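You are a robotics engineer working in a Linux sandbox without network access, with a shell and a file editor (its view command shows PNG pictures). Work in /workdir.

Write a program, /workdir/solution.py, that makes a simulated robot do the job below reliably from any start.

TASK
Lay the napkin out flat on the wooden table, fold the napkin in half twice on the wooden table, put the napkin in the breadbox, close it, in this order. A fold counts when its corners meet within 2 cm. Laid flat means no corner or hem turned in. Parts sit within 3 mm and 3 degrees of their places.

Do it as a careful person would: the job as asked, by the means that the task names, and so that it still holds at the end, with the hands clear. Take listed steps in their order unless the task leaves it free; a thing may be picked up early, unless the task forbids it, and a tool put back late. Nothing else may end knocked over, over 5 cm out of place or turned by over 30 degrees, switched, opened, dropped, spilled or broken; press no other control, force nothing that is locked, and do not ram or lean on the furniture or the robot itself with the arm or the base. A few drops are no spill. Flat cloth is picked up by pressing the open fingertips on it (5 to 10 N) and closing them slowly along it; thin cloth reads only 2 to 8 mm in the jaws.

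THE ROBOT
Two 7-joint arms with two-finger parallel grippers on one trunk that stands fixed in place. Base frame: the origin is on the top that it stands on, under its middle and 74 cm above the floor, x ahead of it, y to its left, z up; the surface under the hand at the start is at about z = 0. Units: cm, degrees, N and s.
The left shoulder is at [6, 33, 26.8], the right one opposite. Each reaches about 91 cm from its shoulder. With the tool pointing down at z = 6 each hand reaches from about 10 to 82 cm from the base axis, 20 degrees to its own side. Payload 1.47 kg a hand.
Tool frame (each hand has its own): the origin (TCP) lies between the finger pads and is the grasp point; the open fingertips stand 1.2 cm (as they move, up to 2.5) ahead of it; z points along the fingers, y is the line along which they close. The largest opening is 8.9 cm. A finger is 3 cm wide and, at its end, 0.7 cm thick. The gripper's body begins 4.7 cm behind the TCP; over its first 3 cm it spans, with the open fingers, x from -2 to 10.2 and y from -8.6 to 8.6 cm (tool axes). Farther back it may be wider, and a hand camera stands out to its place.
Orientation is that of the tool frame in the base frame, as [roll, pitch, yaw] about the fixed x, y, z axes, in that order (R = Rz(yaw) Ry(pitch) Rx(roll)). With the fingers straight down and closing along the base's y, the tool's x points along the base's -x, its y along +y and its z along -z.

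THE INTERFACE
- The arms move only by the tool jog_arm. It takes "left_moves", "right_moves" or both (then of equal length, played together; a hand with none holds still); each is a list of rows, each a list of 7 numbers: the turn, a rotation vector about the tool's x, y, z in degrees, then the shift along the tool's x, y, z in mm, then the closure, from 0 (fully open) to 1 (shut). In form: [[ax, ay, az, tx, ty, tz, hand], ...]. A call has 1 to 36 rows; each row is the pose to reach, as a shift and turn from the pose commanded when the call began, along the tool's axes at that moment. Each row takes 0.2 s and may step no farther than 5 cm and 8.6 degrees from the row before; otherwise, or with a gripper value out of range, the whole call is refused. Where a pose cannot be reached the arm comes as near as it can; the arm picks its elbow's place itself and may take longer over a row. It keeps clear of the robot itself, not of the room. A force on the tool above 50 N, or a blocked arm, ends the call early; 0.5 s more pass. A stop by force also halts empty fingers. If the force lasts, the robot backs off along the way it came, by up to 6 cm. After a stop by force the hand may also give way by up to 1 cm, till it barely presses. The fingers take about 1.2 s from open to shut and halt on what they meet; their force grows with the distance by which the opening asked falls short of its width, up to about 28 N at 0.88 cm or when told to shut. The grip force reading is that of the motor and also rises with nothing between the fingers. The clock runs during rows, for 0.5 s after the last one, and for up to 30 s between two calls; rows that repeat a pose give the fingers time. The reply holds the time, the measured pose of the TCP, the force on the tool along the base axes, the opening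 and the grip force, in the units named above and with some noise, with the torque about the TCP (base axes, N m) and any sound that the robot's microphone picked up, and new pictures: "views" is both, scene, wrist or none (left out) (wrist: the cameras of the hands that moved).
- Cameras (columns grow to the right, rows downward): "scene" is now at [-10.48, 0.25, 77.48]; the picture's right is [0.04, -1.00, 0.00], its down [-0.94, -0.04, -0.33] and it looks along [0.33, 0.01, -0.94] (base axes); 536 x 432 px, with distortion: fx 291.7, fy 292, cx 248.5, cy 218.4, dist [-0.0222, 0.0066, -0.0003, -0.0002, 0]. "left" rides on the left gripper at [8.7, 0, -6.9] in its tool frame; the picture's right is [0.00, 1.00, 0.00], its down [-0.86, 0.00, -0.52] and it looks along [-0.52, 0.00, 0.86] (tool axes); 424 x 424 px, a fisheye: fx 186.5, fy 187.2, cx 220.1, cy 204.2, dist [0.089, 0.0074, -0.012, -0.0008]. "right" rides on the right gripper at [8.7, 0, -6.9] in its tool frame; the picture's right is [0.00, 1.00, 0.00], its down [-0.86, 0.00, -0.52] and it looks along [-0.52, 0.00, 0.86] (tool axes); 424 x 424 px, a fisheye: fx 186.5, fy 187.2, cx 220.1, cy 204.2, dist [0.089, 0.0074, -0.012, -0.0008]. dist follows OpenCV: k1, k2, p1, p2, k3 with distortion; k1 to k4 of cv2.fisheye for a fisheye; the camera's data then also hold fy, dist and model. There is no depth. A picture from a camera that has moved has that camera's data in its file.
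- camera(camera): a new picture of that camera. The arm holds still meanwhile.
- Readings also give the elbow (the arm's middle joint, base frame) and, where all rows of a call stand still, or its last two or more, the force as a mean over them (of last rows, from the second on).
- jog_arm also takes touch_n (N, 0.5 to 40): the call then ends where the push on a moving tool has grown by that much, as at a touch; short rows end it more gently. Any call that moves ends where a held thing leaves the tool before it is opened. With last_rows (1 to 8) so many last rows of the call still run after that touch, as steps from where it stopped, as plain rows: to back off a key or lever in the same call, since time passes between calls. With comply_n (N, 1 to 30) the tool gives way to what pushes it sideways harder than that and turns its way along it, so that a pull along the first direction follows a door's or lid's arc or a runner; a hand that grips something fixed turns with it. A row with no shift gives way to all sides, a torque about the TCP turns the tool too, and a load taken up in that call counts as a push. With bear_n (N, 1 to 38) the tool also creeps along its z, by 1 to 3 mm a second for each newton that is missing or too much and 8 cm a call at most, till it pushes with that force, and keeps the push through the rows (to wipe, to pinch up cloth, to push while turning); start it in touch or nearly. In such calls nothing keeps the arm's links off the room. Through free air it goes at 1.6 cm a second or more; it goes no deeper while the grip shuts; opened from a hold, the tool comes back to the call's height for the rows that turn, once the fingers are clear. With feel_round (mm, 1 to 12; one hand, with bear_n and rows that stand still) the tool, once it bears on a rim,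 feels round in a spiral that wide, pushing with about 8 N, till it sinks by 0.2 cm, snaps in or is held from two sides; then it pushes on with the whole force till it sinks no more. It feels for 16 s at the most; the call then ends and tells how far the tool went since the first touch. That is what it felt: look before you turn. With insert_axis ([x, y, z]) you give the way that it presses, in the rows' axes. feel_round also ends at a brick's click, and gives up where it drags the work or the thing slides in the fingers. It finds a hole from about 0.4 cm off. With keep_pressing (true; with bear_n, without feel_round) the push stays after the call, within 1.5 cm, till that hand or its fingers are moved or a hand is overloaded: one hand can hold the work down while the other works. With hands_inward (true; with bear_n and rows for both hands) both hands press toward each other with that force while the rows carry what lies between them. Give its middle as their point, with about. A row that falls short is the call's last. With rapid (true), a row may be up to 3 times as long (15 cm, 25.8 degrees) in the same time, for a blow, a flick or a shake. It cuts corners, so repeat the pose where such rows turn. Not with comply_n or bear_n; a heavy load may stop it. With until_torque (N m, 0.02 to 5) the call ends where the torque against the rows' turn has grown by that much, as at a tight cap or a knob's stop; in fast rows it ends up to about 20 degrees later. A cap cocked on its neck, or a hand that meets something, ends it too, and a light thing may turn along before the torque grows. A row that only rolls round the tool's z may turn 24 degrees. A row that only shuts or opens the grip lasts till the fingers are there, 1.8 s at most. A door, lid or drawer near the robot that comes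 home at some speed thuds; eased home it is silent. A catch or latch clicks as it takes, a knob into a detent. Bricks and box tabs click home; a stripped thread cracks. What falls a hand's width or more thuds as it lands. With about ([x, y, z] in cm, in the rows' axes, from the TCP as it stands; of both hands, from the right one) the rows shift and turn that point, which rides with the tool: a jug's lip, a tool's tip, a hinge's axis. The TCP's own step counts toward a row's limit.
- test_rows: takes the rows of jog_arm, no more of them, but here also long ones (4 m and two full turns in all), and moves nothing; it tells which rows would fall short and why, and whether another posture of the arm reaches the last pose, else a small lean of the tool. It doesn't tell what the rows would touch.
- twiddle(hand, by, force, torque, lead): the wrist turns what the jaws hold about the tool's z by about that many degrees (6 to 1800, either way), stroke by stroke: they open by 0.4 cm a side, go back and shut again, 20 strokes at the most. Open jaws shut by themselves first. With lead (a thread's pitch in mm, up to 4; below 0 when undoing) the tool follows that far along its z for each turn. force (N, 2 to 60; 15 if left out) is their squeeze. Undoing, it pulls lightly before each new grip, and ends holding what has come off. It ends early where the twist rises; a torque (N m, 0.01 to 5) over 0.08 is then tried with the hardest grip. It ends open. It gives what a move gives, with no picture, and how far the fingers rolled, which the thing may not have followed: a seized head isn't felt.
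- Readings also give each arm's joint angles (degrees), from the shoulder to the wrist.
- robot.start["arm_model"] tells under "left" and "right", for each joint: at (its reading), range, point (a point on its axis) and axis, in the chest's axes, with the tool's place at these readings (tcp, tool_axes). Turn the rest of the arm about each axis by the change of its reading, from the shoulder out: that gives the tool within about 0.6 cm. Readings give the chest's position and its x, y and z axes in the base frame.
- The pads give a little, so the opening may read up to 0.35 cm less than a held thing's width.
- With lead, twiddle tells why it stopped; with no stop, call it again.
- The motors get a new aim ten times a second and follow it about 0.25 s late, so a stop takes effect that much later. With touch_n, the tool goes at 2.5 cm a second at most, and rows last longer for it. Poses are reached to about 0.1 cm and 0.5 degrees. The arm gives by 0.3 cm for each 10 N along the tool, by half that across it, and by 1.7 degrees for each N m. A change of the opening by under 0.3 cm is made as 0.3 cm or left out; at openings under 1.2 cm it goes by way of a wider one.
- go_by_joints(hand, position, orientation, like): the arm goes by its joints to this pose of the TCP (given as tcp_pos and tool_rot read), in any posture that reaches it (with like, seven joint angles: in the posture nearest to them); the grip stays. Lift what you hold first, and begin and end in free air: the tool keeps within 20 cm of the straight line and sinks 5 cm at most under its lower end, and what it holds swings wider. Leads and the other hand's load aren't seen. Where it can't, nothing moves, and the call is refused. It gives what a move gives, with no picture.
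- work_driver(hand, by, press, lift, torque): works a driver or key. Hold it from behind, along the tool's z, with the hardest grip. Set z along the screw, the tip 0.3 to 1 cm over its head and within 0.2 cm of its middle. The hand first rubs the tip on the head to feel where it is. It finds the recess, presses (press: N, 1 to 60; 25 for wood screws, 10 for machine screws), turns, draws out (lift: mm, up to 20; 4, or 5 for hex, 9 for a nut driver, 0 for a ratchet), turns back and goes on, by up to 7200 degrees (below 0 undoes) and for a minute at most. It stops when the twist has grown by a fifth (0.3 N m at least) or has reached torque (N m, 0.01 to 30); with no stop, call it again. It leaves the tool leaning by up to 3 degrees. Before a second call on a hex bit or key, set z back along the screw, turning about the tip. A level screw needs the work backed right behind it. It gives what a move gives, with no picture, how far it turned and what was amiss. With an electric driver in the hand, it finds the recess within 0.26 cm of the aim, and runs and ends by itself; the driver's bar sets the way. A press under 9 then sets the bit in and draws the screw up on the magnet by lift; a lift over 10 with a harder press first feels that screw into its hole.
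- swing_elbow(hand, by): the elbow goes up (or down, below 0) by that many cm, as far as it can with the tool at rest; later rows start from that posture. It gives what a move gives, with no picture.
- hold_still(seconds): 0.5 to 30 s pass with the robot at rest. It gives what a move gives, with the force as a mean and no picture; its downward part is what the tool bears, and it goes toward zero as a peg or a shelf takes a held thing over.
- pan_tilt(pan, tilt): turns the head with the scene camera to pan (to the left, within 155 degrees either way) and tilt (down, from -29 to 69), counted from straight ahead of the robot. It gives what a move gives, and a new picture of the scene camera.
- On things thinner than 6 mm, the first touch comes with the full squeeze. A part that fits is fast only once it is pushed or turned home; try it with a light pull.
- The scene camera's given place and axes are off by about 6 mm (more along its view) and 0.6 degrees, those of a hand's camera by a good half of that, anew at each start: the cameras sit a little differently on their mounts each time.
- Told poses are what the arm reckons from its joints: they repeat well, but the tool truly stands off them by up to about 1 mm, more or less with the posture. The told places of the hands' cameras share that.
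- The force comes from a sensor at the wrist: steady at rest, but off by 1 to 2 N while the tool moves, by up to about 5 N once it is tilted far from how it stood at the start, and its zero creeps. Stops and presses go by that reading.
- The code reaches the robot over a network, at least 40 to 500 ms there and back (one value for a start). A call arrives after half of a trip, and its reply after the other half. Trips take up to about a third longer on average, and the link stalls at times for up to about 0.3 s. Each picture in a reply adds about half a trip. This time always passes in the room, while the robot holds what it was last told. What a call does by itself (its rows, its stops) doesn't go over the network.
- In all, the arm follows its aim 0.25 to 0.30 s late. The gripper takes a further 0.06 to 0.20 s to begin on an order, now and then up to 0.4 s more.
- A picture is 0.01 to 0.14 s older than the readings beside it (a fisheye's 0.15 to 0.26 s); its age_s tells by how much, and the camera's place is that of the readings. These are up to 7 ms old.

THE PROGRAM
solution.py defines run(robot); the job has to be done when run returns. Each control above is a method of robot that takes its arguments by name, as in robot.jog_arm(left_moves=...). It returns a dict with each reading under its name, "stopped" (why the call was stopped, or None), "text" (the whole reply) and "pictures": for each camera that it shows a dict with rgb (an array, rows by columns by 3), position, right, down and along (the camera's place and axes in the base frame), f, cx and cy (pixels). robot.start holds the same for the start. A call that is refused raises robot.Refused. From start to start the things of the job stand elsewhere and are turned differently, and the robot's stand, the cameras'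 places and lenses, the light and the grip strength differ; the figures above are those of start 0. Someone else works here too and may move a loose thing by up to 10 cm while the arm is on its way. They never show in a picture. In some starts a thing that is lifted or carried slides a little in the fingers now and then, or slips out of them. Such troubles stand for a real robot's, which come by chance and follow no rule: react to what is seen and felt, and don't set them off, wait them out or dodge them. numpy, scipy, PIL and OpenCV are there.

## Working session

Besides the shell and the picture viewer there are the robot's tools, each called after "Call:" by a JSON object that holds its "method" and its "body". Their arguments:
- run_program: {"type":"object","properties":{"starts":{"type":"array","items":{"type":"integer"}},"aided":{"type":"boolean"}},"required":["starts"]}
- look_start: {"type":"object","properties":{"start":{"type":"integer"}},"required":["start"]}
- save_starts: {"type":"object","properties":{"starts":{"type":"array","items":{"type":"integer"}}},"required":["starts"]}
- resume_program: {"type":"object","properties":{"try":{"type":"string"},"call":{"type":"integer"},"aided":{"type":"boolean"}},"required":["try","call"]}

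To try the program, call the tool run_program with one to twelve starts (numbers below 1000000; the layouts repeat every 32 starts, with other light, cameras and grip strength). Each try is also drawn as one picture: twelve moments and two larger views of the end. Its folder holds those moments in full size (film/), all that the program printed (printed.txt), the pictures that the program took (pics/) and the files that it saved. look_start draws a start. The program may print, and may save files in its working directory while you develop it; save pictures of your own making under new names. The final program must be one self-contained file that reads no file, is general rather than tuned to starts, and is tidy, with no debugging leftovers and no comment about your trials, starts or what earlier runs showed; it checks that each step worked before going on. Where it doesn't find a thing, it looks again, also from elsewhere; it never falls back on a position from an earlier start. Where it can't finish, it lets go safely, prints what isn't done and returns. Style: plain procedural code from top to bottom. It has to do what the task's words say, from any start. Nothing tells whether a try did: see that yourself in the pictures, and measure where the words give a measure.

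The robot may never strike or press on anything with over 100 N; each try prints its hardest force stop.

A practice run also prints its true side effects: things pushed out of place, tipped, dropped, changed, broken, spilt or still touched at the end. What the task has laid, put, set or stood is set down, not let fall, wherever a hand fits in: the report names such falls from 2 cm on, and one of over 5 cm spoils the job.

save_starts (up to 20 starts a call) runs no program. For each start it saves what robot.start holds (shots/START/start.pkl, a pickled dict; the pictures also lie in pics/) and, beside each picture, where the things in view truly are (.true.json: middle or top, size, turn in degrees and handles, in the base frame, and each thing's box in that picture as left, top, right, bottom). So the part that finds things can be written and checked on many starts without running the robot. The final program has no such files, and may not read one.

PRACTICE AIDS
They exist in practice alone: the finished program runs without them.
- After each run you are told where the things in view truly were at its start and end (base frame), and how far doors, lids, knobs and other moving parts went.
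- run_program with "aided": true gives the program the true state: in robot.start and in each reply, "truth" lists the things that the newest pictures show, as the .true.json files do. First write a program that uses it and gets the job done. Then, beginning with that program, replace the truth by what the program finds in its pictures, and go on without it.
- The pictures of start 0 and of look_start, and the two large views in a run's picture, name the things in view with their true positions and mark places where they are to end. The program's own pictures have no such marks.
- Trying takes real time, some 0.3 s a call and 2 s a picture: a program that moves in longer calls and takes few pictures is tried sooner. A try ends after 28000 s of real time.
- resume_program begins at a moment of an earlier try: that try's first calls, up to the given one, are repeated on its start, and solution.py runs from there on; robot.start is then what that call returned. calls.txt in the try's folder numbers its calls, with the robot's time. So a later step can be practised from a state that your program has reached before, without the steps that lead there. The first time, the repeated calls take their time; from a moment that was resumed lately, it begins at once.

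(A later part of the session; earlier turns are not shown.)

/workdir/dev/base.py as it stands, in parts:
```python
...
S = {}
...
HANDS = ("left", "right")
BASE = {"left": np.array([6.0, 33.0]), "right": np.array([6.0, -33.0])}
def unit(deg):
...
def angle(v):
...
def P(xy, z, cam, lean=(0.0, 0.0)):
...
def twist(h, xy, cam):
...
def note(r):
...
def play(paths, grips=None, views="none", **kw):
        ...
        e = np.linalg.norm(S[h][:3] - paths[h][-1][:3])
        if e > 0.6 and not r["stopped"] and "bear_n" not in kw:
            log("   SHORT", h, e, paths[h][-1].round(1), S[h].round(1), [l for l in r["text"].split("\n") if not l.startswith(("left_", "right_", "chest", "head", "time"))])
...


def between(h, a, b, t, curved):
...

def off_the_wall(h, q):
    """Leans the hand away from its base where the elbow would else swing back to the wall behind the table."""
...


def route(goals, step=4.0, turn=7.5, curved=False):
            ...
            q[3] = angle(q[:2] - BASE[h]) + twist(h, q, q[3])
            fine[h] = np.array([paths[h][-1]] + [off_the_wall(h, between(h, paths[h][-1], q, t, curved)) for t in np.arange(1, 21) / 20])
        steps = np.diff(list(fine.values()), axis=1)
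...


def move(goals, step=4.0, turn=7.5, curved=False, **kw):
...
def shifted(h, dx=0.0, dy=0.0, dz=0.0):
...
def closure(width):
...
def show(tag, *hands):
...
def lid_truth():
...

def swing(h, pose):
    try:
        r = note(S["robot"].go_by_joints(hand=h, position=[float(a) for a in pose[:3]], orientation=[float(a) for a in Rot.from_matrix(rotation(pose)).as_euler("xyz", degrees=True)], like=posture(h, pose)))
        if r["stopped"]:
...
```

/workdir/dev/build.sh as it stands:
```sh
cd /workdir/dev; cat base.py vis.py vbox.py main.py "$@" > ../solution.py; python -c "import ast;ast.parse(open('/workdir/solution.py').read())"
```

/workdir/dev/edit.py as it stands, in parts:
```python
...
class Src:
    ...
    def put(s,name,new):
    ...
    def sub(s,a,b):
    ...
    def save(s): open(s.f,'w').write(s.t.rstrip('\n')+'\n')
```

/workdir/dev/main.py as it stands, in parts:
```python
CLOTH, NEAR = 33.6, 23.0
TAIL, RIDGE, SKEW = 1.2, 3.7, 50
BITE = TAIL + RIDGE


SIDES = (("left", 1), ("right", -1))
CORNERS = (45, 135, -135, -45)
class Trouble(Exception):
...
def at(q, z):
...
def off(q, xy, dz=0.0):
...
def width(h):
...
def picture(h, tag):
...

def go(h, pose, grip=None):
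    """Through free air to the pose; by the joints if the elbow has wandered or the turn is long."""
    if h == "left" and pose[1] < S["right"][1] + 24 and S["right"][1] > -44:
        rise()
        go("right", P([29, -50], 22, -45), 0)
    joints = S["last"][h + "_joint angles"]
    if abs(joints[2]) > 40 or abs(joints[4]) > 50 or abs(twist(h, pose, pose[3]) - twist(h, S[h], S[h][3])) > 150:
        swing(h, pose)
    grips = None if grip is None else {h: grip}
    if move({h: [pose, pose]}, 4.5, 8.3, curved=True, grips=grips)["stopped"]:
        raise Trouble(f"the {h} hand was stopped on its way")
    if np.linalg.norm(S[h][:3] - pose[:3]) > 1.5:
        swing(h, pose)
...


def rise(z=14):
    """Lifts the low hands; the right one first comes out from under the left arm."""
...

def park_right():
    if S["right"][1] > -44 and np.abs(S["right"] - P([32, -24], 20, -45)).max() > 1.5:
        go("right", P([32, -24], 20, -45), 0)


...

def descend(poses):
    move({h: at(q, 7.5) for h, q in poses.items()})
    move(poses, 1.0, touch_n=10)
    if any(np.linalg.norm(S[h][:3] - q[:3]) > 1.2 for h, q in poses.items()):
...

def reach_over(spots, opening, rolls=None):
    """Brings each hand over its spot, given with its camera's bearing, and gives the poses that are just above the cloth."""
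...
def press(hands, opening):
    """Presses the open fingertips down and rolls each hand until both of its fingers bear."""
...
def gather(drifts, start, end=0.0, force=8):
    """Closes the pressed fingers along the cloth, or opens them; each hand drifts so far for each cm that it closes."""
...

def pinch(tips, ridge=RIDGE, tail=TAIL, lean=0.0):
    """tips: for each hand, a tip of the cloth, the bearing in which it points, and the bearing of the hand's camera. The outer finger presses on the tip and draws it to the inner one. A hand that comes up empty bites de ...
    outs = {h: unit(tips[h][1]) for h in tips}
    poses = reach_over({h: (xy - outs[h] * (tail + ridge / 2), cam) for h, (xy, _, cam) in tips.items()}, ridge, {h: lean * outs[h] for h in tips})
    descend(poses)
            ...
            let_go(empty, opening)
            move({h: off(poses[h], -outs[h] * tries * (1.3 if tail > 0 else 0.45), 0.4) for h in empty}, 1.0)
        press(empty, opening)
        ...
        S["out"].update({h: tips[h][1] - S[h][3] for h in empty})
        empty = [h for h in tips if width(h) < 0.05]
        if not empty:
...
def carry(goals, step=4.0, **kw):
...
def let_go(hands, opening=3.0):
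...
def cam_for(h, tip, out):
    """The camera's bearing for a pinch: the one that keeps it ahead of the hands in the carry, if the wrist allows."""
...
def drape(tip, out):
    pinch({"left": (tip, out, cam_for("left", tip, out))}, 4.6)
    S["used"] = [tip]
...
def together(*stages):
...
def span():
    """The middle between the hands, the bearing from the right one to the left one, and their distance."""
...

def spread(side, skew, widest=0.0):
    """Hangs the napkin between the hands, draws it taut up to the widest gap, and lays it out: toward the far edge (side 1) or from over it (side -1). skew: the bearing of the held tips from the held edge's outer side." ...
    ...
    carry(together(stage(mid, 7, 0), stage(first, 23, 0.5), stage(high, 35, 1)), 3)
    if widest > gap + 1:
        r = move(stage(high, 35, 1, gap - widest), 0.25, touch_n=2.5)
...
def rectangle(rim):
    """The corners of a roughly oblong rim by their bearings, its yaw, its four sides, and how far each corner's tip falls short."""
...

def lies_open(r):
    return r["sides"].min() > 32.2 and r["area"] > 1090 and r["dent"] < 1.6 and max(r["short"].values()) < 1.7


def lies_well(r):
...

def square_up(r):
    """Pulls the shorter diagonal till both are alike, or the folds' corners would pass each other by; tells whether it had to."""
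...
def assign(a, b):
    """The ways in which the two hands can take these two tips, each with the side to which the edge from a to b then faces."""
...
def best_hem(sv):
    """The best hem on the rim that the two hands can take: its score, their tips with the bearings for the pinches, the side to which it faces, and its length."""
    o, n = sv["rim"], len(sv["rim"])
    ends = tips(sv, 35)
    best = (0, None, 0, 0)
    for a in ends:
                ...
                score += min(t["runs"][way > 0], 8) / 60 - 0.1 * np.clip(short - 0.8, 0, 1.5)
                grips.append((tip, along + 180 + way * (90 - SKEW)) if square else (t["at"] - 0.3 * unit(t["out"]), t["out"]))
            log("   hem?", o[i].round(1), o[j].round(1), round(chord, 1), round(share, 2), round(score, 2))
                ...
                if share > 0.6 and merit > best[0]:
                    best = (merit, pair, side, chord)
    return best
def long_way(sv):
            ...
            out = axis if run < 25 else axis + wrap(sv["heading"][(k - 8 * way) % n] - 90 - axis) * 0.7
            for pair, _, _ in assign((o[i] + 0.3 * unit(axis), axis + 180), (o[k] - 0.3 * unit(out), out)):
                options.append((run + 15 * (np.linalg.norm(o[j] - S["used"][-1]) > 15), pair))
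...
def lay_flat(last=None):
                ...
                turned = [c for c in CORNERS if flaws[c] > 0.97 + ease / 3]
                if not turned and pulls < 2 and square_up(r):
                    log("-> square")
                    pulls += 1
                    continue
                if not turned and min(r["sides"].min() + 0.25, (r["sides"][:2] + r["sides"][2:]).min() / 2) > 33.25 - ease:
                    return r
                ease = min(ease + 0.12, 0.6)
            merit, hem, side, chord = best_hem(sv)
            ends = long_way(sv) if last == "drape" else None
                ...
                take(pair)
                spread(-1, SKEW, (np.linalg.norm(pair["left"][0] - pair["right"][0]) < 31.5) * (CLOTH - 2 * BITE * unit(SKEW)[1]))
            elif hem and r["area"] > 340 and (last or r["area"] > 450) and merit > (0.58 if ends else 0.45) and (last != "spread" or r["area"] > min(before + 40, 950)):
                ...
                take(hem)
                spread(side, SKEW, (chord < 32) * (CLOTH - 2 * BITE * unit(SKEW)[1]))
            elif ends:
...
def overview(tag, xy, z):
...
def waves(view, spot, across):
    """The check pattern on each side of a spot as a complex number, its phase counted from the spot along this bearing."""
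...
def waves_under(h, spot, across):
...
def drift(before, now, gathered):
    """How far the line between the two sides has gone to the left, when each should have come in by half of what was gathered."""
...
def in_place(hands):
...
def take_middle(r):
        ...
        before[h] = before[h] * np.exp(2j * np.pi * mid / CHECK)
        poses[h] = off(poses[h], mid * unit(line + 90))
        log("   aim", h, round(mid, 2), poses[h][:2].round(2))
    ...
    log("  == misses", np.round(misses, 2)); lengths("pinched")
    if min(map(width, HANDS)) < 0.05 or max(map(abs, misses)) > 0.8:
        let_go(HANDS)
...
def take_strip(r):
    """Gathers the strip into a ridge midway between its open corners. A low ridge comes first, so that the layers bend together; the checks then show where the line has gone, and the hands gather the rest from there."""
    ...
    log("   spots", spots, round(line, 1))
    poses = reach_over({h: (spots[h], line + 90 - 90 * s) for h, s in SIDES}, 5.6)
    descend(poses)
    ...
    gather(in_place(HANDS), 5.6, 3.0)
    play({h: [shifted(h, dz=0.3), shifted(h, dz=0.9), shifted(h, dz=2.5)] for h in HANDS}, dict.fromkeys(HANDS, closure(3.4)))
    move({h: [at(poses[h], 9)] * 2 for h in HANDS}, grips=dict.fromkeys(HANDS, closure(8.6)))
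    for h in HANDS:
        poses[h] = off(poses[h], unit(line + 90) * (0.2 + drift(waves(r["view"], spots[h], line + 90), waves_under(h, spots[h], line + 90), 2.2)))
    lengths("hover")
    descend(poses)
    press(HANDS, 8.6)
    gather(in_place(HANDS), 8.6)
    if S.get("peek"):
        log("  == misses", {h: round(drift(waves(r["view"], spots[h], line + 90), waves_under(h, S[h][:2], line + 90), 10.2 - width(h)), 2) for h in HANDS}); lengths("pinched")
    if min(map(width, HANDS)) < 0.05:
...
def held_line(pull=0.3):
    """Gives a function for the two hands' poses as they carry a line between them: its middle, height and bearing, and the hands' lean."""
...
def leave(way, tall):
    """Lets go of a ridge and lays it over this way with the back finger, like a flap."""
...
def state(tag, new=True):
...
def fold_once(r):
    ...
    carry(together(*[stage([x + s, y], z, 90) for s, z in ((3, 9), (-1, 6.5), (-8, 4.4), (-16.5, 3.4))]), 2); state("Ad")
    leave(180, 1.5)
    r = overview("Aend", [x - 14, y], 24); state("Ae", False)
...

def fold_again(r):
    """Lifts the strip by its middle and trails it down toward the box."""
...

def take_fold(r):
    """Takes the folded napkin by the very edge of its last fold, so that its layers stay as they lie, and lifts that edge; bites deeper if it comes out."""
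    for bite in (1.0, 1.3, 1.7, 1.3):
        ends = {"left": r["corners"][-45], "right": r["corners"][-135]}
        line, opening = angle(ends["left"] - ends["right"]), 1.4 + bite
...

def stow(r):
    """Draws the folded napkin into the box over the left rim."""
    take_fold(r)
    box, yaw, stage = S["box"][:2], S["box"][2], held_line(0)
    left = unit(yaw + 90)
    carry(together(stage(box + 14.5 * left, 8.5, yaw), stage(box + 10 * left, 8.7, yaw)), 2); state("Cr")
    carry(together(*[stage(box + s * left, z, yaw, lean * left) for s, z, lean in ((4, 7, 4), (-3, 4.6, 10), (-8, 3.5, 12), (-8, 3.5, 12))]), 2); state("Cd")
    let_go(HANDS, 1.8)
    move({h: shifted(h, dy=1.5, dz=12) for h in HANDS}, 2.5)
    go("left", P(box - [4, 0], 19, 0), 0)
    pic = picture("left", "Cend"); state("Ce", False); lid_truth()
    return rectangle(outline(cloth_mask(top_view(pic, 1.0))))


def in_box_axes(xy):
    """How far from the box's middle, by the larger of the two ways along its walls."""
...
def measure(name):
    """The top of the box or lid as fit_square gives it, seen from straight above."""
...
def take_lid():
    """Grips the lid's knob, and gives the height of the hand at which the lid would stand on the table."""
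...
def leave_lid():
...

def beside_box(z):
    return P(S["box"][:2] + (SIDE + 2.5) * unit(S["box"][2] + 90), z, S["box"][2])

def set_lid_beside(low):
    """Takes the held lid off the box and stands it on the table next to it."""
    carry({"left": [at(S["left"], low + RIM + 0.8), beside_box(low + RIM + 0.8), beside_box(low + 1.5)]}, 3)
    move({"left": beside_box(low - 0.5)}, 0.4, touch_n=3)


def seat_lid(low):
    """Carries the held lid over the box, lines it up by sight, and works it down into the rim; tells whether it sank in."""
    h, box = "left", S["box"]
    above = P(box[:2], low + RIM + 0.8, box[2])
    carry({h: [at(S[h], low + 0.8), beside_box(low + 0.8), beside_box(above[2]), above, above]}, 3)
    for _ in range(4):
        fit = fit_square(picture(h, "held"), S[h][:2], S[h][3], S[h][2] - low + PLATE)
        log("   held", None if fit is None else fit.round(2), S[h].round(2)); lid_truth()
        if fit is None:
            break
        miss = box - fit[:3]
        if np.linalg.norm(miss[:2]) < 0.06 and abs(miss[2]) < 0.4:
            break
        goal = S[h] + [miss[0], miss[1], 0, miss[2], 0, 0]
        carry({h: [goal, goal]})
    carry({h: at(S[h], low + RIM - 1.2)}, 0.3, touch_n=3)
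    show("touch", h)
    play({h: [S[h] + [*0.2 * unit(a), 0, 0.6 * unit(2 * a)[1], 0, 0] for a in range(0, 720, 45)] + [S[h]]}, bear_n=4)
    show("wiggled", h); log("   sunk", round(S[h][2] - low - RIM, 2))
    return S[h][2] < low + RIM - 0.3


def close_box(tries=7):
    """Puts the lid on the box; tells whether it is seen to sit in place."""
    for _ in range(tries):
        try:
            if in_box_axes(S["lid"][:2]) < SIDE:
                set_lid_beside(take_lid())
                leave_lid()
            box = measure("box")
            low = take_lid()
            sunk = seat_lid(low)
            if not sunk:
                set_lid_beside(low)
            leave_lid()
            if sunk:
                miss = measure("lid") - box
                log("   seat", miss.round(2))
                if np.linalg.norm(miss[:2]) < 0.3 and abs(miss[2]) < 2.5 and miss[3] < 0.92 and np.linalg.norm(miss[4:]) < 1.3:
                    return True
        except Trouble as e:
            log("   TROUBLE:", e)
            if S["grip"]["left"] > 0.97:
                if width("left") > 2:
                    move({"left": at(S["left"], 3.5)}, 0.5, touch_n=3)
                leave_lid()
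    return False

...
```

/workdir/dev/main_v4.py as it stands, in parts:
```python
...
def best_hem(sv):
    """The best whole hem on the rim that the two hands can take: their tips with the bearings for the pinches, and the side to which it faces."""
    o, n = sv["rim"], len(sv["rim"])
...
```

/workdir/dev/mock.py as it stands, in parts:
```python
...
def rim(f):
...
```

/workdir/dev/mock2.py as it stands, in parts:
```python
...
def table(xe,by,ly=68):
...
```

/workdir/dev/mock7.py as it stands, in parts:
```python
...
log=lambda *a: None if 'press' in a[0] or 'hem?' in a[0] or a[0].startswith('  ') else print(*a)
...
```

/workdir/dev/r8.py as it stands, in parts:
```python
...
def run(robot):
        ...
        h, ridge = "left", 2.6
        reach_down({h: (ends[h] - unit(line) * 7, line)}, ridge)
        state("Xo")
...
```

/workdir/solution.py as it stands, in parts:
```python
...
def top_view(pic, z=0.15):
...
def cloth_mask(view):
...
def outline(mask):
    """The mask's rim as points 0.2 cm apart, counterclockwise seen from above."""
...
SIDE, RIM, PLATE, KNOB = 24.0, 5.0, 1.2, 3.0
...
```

```bash
cd /workdir/dev; cp main.py main_v9.py; cp base.py base_v9.py; cat edit.py; cat > /tmp/ed1.py <<'E'
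from edit import Src
b=Src('base.py')
b.put('off_the_wall','''def sideways(h):
    """How far the elbow stands to the left of the plane in which the arm reaches out."""
    return (S["last"][h + "_elbow"][:2] - BASE[h]) @ unit(angle(S[h][:2] - BASE[h]) + 90)


def off_the_wall(h, q, aside):
    """Leans the hand away from its base where the elbow, which stands so far aside, would else swing back to the wall behind the table."""
    out = q[:2] - BASE[h]
    way, more = unit(angle(out)), np.arange(0.0, 40.0)
    c, s = unit(-q[4:] @ way - more)
    wr, wz = np.linalg.norm(out) - 24.7 * s - 7.6 * c, q[2] + 24.7 * c - 7.6 * s - 26.8
    d = np.clip(np.hypot(wr, wz), 14, 64.5)
    elbow = 29.8 * np.sin(np.arctan2(wr, wz) - np.arccos((29.8**2 + d * d - 35.1**2) / (2 * 29.8 * d)))
    least = (S.get("edge", 60) - 71.5 + aside * way[1] + 4 * abs(way[1])) / max(way[0], 0.1)
    return q + np.r_[0, 0, 0, 0, way * np.interp(min(least, -7), np.maximum.accumulate(elbow), more)]''')
b.sub('between(h, paths[h][-1], q, t, curved))','between(h, paths[h][-1], q, t, curved), sideways(h))')
b.sub('''def swing(h, pose):
    try:
''','''def raise_elbows(hands):
    """Brings elbows that have wandered aside back up."""
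    for h in hands:
        before = sideways(h)
        if abs(before) > 4:
            try:
                t, p = S["last"]["time_s"], S[h]
                note(S["robot"].swing_elbow(hand=h, by=15))
                log("   elbow", h, round(before, 1), "->", round(sideways(h), 1), "dt", round(S["last"]["time_s"] - t, 1), (S[h] - p).round(1), S["last"]["stopped"])
            except S["robot"].Refused as e:
                log("   elbow refused", h, round(before, 1), e)


def swing(h, pose):
    pose = off_the_wall(h, pose, 0)
    try:
''')
b.sub('''        if e > 0.6 and''','''        if e > 0.95 and''')
b.save()

s=Src('main.py')
s.sub('TAIL, RIDGE, SKEW = 1.2, 3.7, 50\nBITE = TAIL + RIDGE\n','TAIL, RIDGE, SKEW = 0.7, 3.7, 50\nBITE, TAUT = TAIL + RIDGE, 27.3\n')
s.put('go','''def go(h, pose, grip=None):
    """Through free air to the pose; by the joints if the elbow has wandered or the turn is long."""
    if h == "left" and pose[1] < S["right"][1] + 24 and S["right"][1] > -44:
        rise()
        go("right", P([36, -54], 22, -45), 0)
    for again in (False, True):
        if again or abs(sideways(h)) > 5 or abs(twist(h, pose, pose[3]) - twist(h, S[h], S[h][3])) > 80:
            swing(h, pose)
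        stopped = move({h: [pose, pose]}, 4.5, 8.3, curved=True, grips=None if grip is None else {h: grip})["stopped"]
        if not stopped and np.linalg.norm(S[h][:3] - pose[:3]) < 1.5:
            return raise_elbows([h] * (abs(sideways(h)) > 7))
    raise Trouble(f"the {h} hand can't get to {pose[:3].round()}")''')
s.put('park_right','''def park_right():
    park = P([44, -30], 22, -45)
    if S["right"][1] > -44 and np.abs(S["right"] - park).max() > 1.5:
        go("right", park, 0)''')
s.sub('''-outs[h] * tries * (1.3 if tail > 0 else 0.45), 0.4)''','''-outs[h] * (0.5 + 1.3 * tries), 0.4)''')
s.sub('''empty = [h for h in tips if width(h) < 0.05]''','''empty = [h for h in tips if width(h) < 0.135]''')
s.sub('''def pinch(tips, ridge=RIDGE, tail=TAIL, lean=0.0):''','''def pinch(tips, ridge=RIDGE, tail=TAIL):''')
s.sub(''', ridge, {h: lean * outs[h] for h in tips})''',''', ridge)''')
s.sub('''A hand that comes up empty bites deeper.''','''A hand that comes up with less than two layers bites deeper.''')
s.sub('''cam_for("left", tip, out))}, 4.6)''','''cam_for("left", tip, out))}, 4.6, 1.2)''')
s.sub('''(t["at"] - 0.3 * unit(t["out"]), t["out"])''','''(t["at"] - 0.8 * unit(t["out"]), t["out"])''')
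s.sub('''assign((o[i] + 0.3 * unit(axis), axis + 180), (o[k] - 0.3 * unit(out), out))''','''assign((o[i] + 0.8 * unit(axis), axis + 180), (o[k] - 0.8 * unit(out), out))''')
s.sub('''    if widest > gap + 1:''','''    raise_elbows(HANDS)
    if widest > gap + 0.5:''')
s.sub('''def spread(side, skew, widest=0.0):''','''def spread(side, skew, widest):''')
s.sub('''spread(-1, SKEW, (np.linalg.norm(pair["left"][0] - pair["right"][0]) < 31.5) * (CLOTH - 2 * BITE * unit(SKEW)[1]))''','''spread(-1, SKEW, TAUT)''')
s.sub('''spread(side, SKEW, (chord < 32) * (CLOTH - 2 * BITE * unit(SKEW)[1]))''','''spread(side, SKEW, TAUT)''')
s.sub('''merit, hem, side, chord = best_hem(sv)''','''merit, hem, side = best_hem(sv)''')
s.sub('''the side to which it faces, and its length."""''','''and the side to which it faces."""''')
s.sub('''best = (0, None, 0, 0)''','''best = (0, None, 0)''')
s.sub('''best = (merit, pair, side, chord)''','''best = (merit, pair, side)''')
s.put('lies_open','''def lies_open(r):
    """Whether it is open but for pleats; a hem that is turned in shortens two opposite sides."""
    sides = r["sides"]
    return sides.min() > 31 and np.maximum(sides[:2], sides[2:]).min() > 32.8 and r["area"] > 1080 and r["dent"] < 2.1 and max(r["short"].values()) < 1.7''')
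s.put('square_up','''def diagonals(r):
    """The tips of the corners, and the two diagonals between them, the shorter first, each with the bearing of its left end."""
    c = {out: xy - r["short"][out] * unit(out + r["yaw"]) for out, xy in r["corners"].items()}
    return c, *sorted((np.linalg.norm(c[a] - c[a - 180]), a) for a in (45, 135))


def square_up(r):
    """Pulls the shorter diagonal out to its length, or the folds' corners would pass each other by."""
    c, (least, a), (most, _) = diagonals(r)
    outs = {"left": angle(c[a] - c[a - 180]), "right": angle(c[a - 180] - c[a])}
    spots = {h: c[end] - 4.0 * unit(outs[h]) for h, end in (("left", a), ("right", a - 180))}
    descend(reach_over({h: (spots[h], cam_for(h, spots[h], outs[h])) for h in HANDS}, 0.4))
    play({h: [S[h]] * 5 for h in HANDS}, bear_n=4)
    pull = np.linspace(0, (np.clip(most - 0.2, 46.9, 47.4) - least) / 2 + 0.25, 7)[[1, 2, 3, 4, 5, 6, 6, 6]]
    play({h: [off(S[h], unit(outs[h]) * t) for t in pull] for h in HANDS}, bear_n=4)
    show("pulled", *HANDS)
    move({h: shifted(h, dz=6) for h in HANDS}, 2.5)''')
s.sub('''                if not turned and pulls < 2 and square_up(r):
                    log("-> square")
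                    pulls += 1
                    continue
                if not turned and min(r["sides"].min() + 0.25, (r["sides"][:2] + r["sides"][2:]).min() / 2) > 33.25 - ease:
                    return r
''','''                _, (least, _), (most, _) = diagonals(r)
                square = least > max(46.75, most - 0.8) - ease / 2
                if not turned and square and min(r["sides"].min() + 0.35, (r["sides"][:2] + r["sides"][2:]).min() / 2) > 33.25 - ease:
                    return r
                if not turned and not square and pulls < 2:
                    log("-> square")
                    pulls += 1
                    square_up(r)
                    continue
''')
s.sub('''        poses[h] = off(poses[h], mid * unit(line + 90))''','''        poses[h] = off(poses[h], (mid - 0.28) * unit(line + 90))''')
s.sub('''if min(map(width, HANDS)) < 0.05 or max(map(abs, misses)) > 0.8:''','''if min(map(width, HANDS)) < 0.135 or np.abs(np.subtract(misses, 0.15)).max() > 0.8:''')
s.sub('''    descend(poses)
    press(HANDS, 5.6)
    gather(in_place(HANDS), 5.6, 3.0)''','''    descend(poses)
    press(HANDS, 5.3)
    gather(in_place(HANDS), 5.3, 2.7)''')
s.sub('''for h, s in SIDES}, 5.6)''','''for h, s in SIDES}, 5.3)''')
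s.sub('''dict.fromkeys(HANDS, closure(3.4)))''','''dict.fromkeys(HANDS, closure(3.1)))''')
s.sub('''unit(line + 90) * (0.2 + drift(waves(r["view"], spots[h], line + 90), waves_under(h, spots[h], line + 90), 2.2)))''','''unit(line + 90) * drift(waves(r["view"], spots[h], line + 90), waves_under(h, spots[h], line + 90), 2.2))''')
s.sub('''grips=dict.fromkeys(HANDS, closure(8.6)))''','''grips=dict.fromkeys(HANDS, closure(S["second"])))''')
s.sub('''    press(HANDS, 8.6)
    gather(in_place(HANDS), 8.6)''','''    press(HANDS, S["second"])
    gather(in_place(HANDS), S["second"])''')
s.sub('''10.2 - width(h))''','''S["second"] + 1.7 - width(h))''')
s.put('leave','''def leave(way, tall, opening, floor=0.0, down=18):
    """Lets go of a ridge and lays it over this way with the back finger, like a flap, down to this slope."""
    let_go(HANDS, opening)
    arc = [(0, tall)] + [(opening / 2 - 0.1 + tall * c, tall * s) for c, s in map(unit, np.linspace(80, down, 4))]
    move({h: [at(off(S[h], along * unit(way)), floor + 2.35 + z) for along, z in arc + [(arc[-1][0], 8.5)]] for h in HANDS}, 1.5)''')
s.sub('leave(180, 1.5)','leave(180, 1.5, 3.6)')
s.put('fold_again','''def across_box(stage, *places):
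    """Stages for a held line that runs along the box's left wall: how far to the left of the box's middle, and how high."""
    box, yaw = S["box"][:2], S["box"][2]
    return together(*[stage(box + s * unit(yaw + 90), z, yaw) for s, z in places])


def fold_again(r):
    """Lifts the strip by its middle and draws it over the box's left rim, which combs the layers together, down onto the table."""
    take_strip(r); state("Bp", False)
    (mid, line, _), stage = span(), held_line()
    hang = 17.1 - (S["second"] + 2.2) / 2 + 4.3
    carry(together(stage(mid, hang, line), stage(mid, hang + 5, line)), 2.5)
    carry(across_box(stage, (7.5, hang + 5), (7.5, hang + 5), (7.5, hang), (7.5, hang)), 2.5); state("Bh")
    raise_elbows(HANDS)
    carry(across_box(stage, (13, hang), (9.6 + hang, 3.5), (28.5, 3.3)), 2); state("Bd")
    root = span()[0]
    leave(S["box"][2] + 90, (S["second"] + 2.2) / 2 - 0.8, 3.0, down=S["down"]); state("Bl")
    r = overview("Bend", root - [4, 4], 18); state("Be", False)
    S["root"] = (root - (r["corners"][135 - 270] + r["corners"][-45]) / 2) @ unit(S["box"][2] + 90)
    log("   root", round(S["root"], 2))
    return r''')
s.put('take_fold','''def take_flap(r):
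    """Takes the folded napkin by the flap along its last fold: one finger pins the flap's root while the other scoops it up."""
    c, opening = r["corners"], 6.0
    line = angle(c[45] + c[-45] - c[135] - c[-135])
    out = unit(line + 90)
    start = (c[-45] + c[-135]) / 2 @ out + S["root"] + opening / 2 - 0.3
    ends = {"left": c[45] - 1.7 * unit(line), "right": c[135] + 1.7 * unit(line)}
    descend(reach_over({h: (ends[h] + (start - ends[h] @ out) * out, line + 90 - 90 * s) for h, s in SIDES}, opening, dict.fromkeys(HANDS, 3 * out)))
    press(HANDS, opening)
    gather(dict.fromkeys(HANDS, -0.48 * out), opening); state("Cp")
    if min(map(width, HANDS)) < 0.1:
        raise Trouble("the folded napkin was missed")''')
s.put('stow','''def stow(r):
    """Lifts the folded napkin and draws it into the box over the left rim."""
    take_flap(r)
    stage, hang = held_line(0.1), S["root"] + 4.1
    mid, line, _ = span()
    carry(together(stage(mid - 5 * unit(line + 90), hang + 1, line)), 2)
    carry(across_box(stage, (16, hang + 1), (16, hang), (16, hang)), 2); state("Ch")
    raise_elbows(HANDS)
    carry(across_box(stage, (10.2, hang), (14.2 - hang, 4.1), (-5, 3.9)), 2); state("Cd")
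    leave(S["box"][2] - 90, 16.3 - S["root"], 2.0, 0.6, 35)
    go("left", P(S["box"][:2] - [4, 0], 19, 0), 0)
    pic = picture("left", "Cend"); state("Ce", False); lid_truth()
    return rectangle(outline(cloth_mask(top_view(pic, 1.0))))''')
s.put('beside_box','''def beside_box(z, gap=3.0):
    return P(S["box"][:2] + (SIDE + gap) * unit(S["box"][2] + 90), z, S["box"][2])''')
s.put('set_lid_beside','''def set_lid_beside(low):
    """Takes the held lid off the box and stands it on the table, well clear of it."""
    carry({"left": [at(S["left"], low + RIM + 2), beside_box(low + RIM + 2), beside_box(low + 2), beside_box(low + 2, 12)]}, 3)
    move({"left": beside_box(low - 0.5, 12)}, 0.4, touch_n=3)''')
s.put('seat_lid','''def seat_lid(low):
    """Carries the held lid over the box, lines it up by sight, and works it down into the rim; tells whether it sank in."""
    h, box = "left", S["box"]
    above = P(box[:2], low + RIM + 2, box[2])
    carry({h: [at(S[h], low + 1), beside_box(low + 1), beside_box(above[2]), above, above]}, 3)
    for _ in range(4):
        fit = fit_square(picture(h, "held"), S[h][:2], S[h][3], S[h][2] - low + PLATE)
        log("   held", None if fit is None else fit.round(2), S[h].round(2)); lid_truth()
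        if fit is None or np.linalg.norm(fit[4:]) > 2.5:
            return False
        miss = box - fit[:3] + HELD_BIAS
        if np.linalg.norm(miss[:2]) < 0.07 and abs(miss[2]) < 0.45:
            break
        goal = S[h] + [miss[0], miss[1], 0, miss[2], 0, 0]
        carry({h: [goal, goal]})
    slid = S[h][2] - low + PLATE + 0.2 - fit[3]
    on_rim = low + RIM + slid * (abs(slid) > 0.35)
    carry({h: at(S[h], on_rim - 1.2)}, 0.4, touch_n=3)
    show("touch", h)
    centre = S[h]
    for wide in (0.25, 0.55):
        rows = [[*wide * min(1, a / 360) * unit(a), 0, 2.4 * wide * unit(2.4 * a)[1], 0, 0] for a in range(0, 900, 45)] + [np.zeros(6)] * 2
        play({h: [at(centre + row, S[h][2]) for row in rows]}, bear_n=6)
        show("wiggled", h); log("   sunk", round(S[h][2] - on_rim, 2), "slid", round(slid, 2))
        if -1.2 < S[h][2] - on_rim < -0.55:
            break
    return -1.5 < S[h][2] - on_rim < -0.3''')
s.put('close_box','''def close_box(tries=7):
    """Puts the lid on the box; tells whether it is seen to sit in place."""
    for _ in range(tries):
        try:
            if in_box_axes(S["lid"][:2]) < SIDE + 6:
                set_lid_beside(take_lid())
                leave_lid()
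            box = measure("box")
            low = take_lid()
            sunk = seat_lid(low)
            if not sunk:
                set_lid_beside(low)
            leave_lid()
            if sunk:
                miss = measure("lid") - box
                log("   seat", miss.round(2))
                if np.linalg.norm(miss[:2]) < 0.9 and abs(miss[2]) < 2.5 and miss[3] < 0.88 and np.linalg.norm(miss[4:]) < 1.1:
                    return True
        except Trouble as e:
            log("   TROUBLE:", e)
            if S["grip"]["left"] > 0.97:
                if width("left") > 2:
                    move({"left": at(S["left"], 3.5)}, 0.5, touch_n=3)
                leave_lid()
    return False''')
s.sub('''SIDES = (("left", 1), ("right", -1))''','''HELD_BIAS = np.array([-0.08, 0.1, 0.0])
SIDES = (("left", 1), ("right", -1))''')
s.sub('r["corners"][135 - 270]','r["corners"][-135]')
s.save()
E
PYTHONPATH=. python /tmp/ed1.py && sh build.sh && python -c "import ast;ast.parse(open('../solution.py').read())"; cat mock.py mock7.py; grep -h "seat " ../runs/051_start*/log.txt
```

```text
import re
class Src:
    def __init__(s,f): s.f=f; s.t=open(f).read()
    def put(s,name,new):
        m=re.search(r'^def %s\(.*?(?=^def |^[A-Z]+[A-Z, ]* = |\Z)'%name,s.t,re.S|re.M); assert m,name
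        s.t=s.t[:m.start()]+new.strip('\n')+('\n\n\n' if new.strip() else '')+s.t[m.end():]
    def sub(s,a,b):
        assert a in s.t,a
        s.t=s.t.replace(a,b)
    def save(s): open(s.f,'w').write(s.t.rstrip('\n')+'\n')
exec(open('/workdir/dev/tools.py').read()); exec(open('/workdir/dev/main.py').read())
log=print; lid_truth=lambda:None; keep=lambda *a:None; nap=lambda:None
class Mock:
    class Refused(Exception): pass
    def __init__(s):
        s.p={'left':np.array([34.3,43.6,34.]),'right':np.array([38.5,7,33.])}; s.R={h:np.diag([-1.,1,-1]) for h in HANDS}; s.w={h:8.88 for h in HANDS}; s.t=0
        s.tw={h:twist(h,s.p[h],179.9) for h in HANDS}; s.pic=None; s.start=s.rep()
    def rep(s):
        r={'time_s':round(s.t,1),'stopped':None,'text':'','pictures':{h:s.pic for h in HANDS}}
        for h in HANDS:
            r[h+'_tcp_pos']=s.p[h].tolist(); r[h+'_tool_rot']=Rot.from_matrix(s.R[h]).as_euler('xyz',degrees=True).tolist(); r[h+'_grip_width']=max(s.w[h],0.2); r[h+'_grip_force']=0; r[h+'_force']=[0,0,0]; r[h+'_moment']=[0,0,0]
            r[h+'_joint angles']=[0,0,0,0,0,0,s.tw[h]*(1 if h=='left' else -1)]
        return r
    def track(s,h):
        s.tw[h]+=wrap(twist(h,s.p[h],angle(s.R[h][:2,0]))-s.tw[h])
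        if abs(s.tw[h])>165: print('  !!twist',h,round(s.tw[h]),s.p[h].round(1))
        r=np.linalg.norm(s.p[h][:2]-BASE[h])
        if r<23 or r>77: print('  !!radius',h,r.round(1),s.p[h].round(1))
    def jog_arm(s,left_moves=None,right_moves=None,**kw):
        for h,rows in (('left',left_moves),('right',right_moves)):
            if rows is None: continue
            assert len(rows)<=36
            if len(rows)==36: print('  (36 rows)')
            p0,R0=s.p[h].copy(),s.R[h].copy()
            for r in rows:
                p=p0+R0@np.array(r[3:6])/10; R=R0@Rot.from_rotvec(r[:3],degrees=True).as_matrix()
                assert np.linalg.norm(p-s.p[h])<=5 and np.degrees(Rot.from_matrix(s.R[h].T@R).magnitude())<=8.6,(h,p,s.p[h],np.degrees(Rot.from_matrix(s.R[h].T@R).magnitude()))
                assert 0<=r[6]<=1
                s.p[h],s.R[h],s.w[h]=p,R,8.88*(1-r[6]); s.track(h)
            n=len(rows)
        s.t+=0.2*n+0.7
        return s.rep()
    def go_by_joints(s,hand,position,orientation,like):
        s.p[hand]=np.array(position); s.R[hand]=Rot.from_euler('xyz',orientation,degrees=True).as_matrix(); s.tw[hand]=twist(hand,s.p[hand],angle(s.R[hand][:2,0])); s.t+=3
        return s.rep()
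    def camera(s,camera): return s.rep()
    def hold_still(s,seconds): return s.rep()
m=Mock(); begin(m)
L=lambda f: pickle.load(open(sorted(glob.glob('/workdir/runs/'+f))[0],'rb'))
m.pic=L('014_start0/k*_zone.pkl')['pic']; S['box']=np.array([38.3,-14,0])
S['rounds'],S['used']=7,[]
print(survey_table())
def rim(f):
    d=L(f); m.pic=d['pic']; tr=d['truth']
    S['box']=np.r_[tr['breadbox']['centre'][:2],0]; S['lid']=np.r_[tr['breadbox lid']['centre'][:2],0]; S['edge']=S['box'][0]+16
    print('=====',f,S['box'],S['lid'])
    return find_napkin('x')
if __name__=='__main__':
    for s in (0,1,5,8):
        sv=rim(f'006_start{s}/k*_heap.pkl'); t=best_tip(sv); print(t); drape(*t)
    sv=rim('006_start8/k*_laid1.pkl'); t=best_tip(sv); print(t); drape(*t)
    for f in ('006_start8/k*_flat.pkl','006_start5/k*_flat.pkl','006_start18/k*_flat.pkl','010_start8/k*_Bflat.pkl'):
        sv=rim(f); spread(*best_hem(sv))
    r=rectangle(rim('011_start8/k*_Aflat.pkl')['rim']); m.pic=L('012_start8/k*_Bflat.pkl')['pic']
    press_out(r,[-135,45]); r=fold_once(r); r=fold_again(r); r['corners']={45:np.array([45,25.]),135:np.array([28.5,25]),-135:np.array([28.5,8.]),-45:np.array([45,8.])}; stow(r)
exec(open('/workdir/dev/mock2.py').read().split("if __name__")[0])
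log=lambda *a: None if 'press' in a[0] or 'hem?' in a[0] or a[0].startswith('  ') else print(*a)
S.update(out={})
m.pic=L('048_start28/k129_u08.pkl')['pic']; V=top_view(m.pic)
take_middle=(lambda f: lambda r: (lambda: None)() or _tm(r))(0); _tm=lambda r: descend(reach_over({h:((r["corners"][45*s]+r["corners"][135*s])/2-[0,1.7*s],90) for h,s in SIDES},5.2))
overview=lambda *a:(rise(),park_right())
for xe,by in ((54.3,-14),(59.3,-9),(59.3,-19),(54.3,-9)):
    table(xe,by); rise(); park_right()
    r=square(middle(),0,17.1,17.1); r['sides']=np.full(4,34.); print(lies_well(r))
    for t in ([-45],[]):
        p=open_hem(r,t); take(p); spread(-1,SKEW); rise(); park_right()
    try: inspect(r)
    except Exception as e: print('insp',repr(e))
    fold_once({**r,'view':V}); fold_again({**square([xe-10.5,by+12+19.5],0,8.6,17.1),'view':V}); stow(square([xe-16,by+12+14.5],0,8.6,8.6))
   seat [-0.03 -0.   -0.13  0.71 -3.68  1.74]
   seat [ 0.1  -0.01 -0.06  0.41 -2.08 -0.09]
   seat [ 0.06 -0.05 -0.08  0.64  0.1  -0.56]
   seat [ 4.8  -3.3  -0.6   2.31 -3.15  0.3 ]
   seat [-0.01  0.02 -0.09  0.62  0.26 -0.25]
   seat [ 0.05  0.04  0.31  0.57  0.11 -0.42]
   seat [-0.   -0.01  0.09  0.69 -0.08 -0.31]
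   seat [-0.48  0.85 -0.04  1.12  5.86 -0.47]
```

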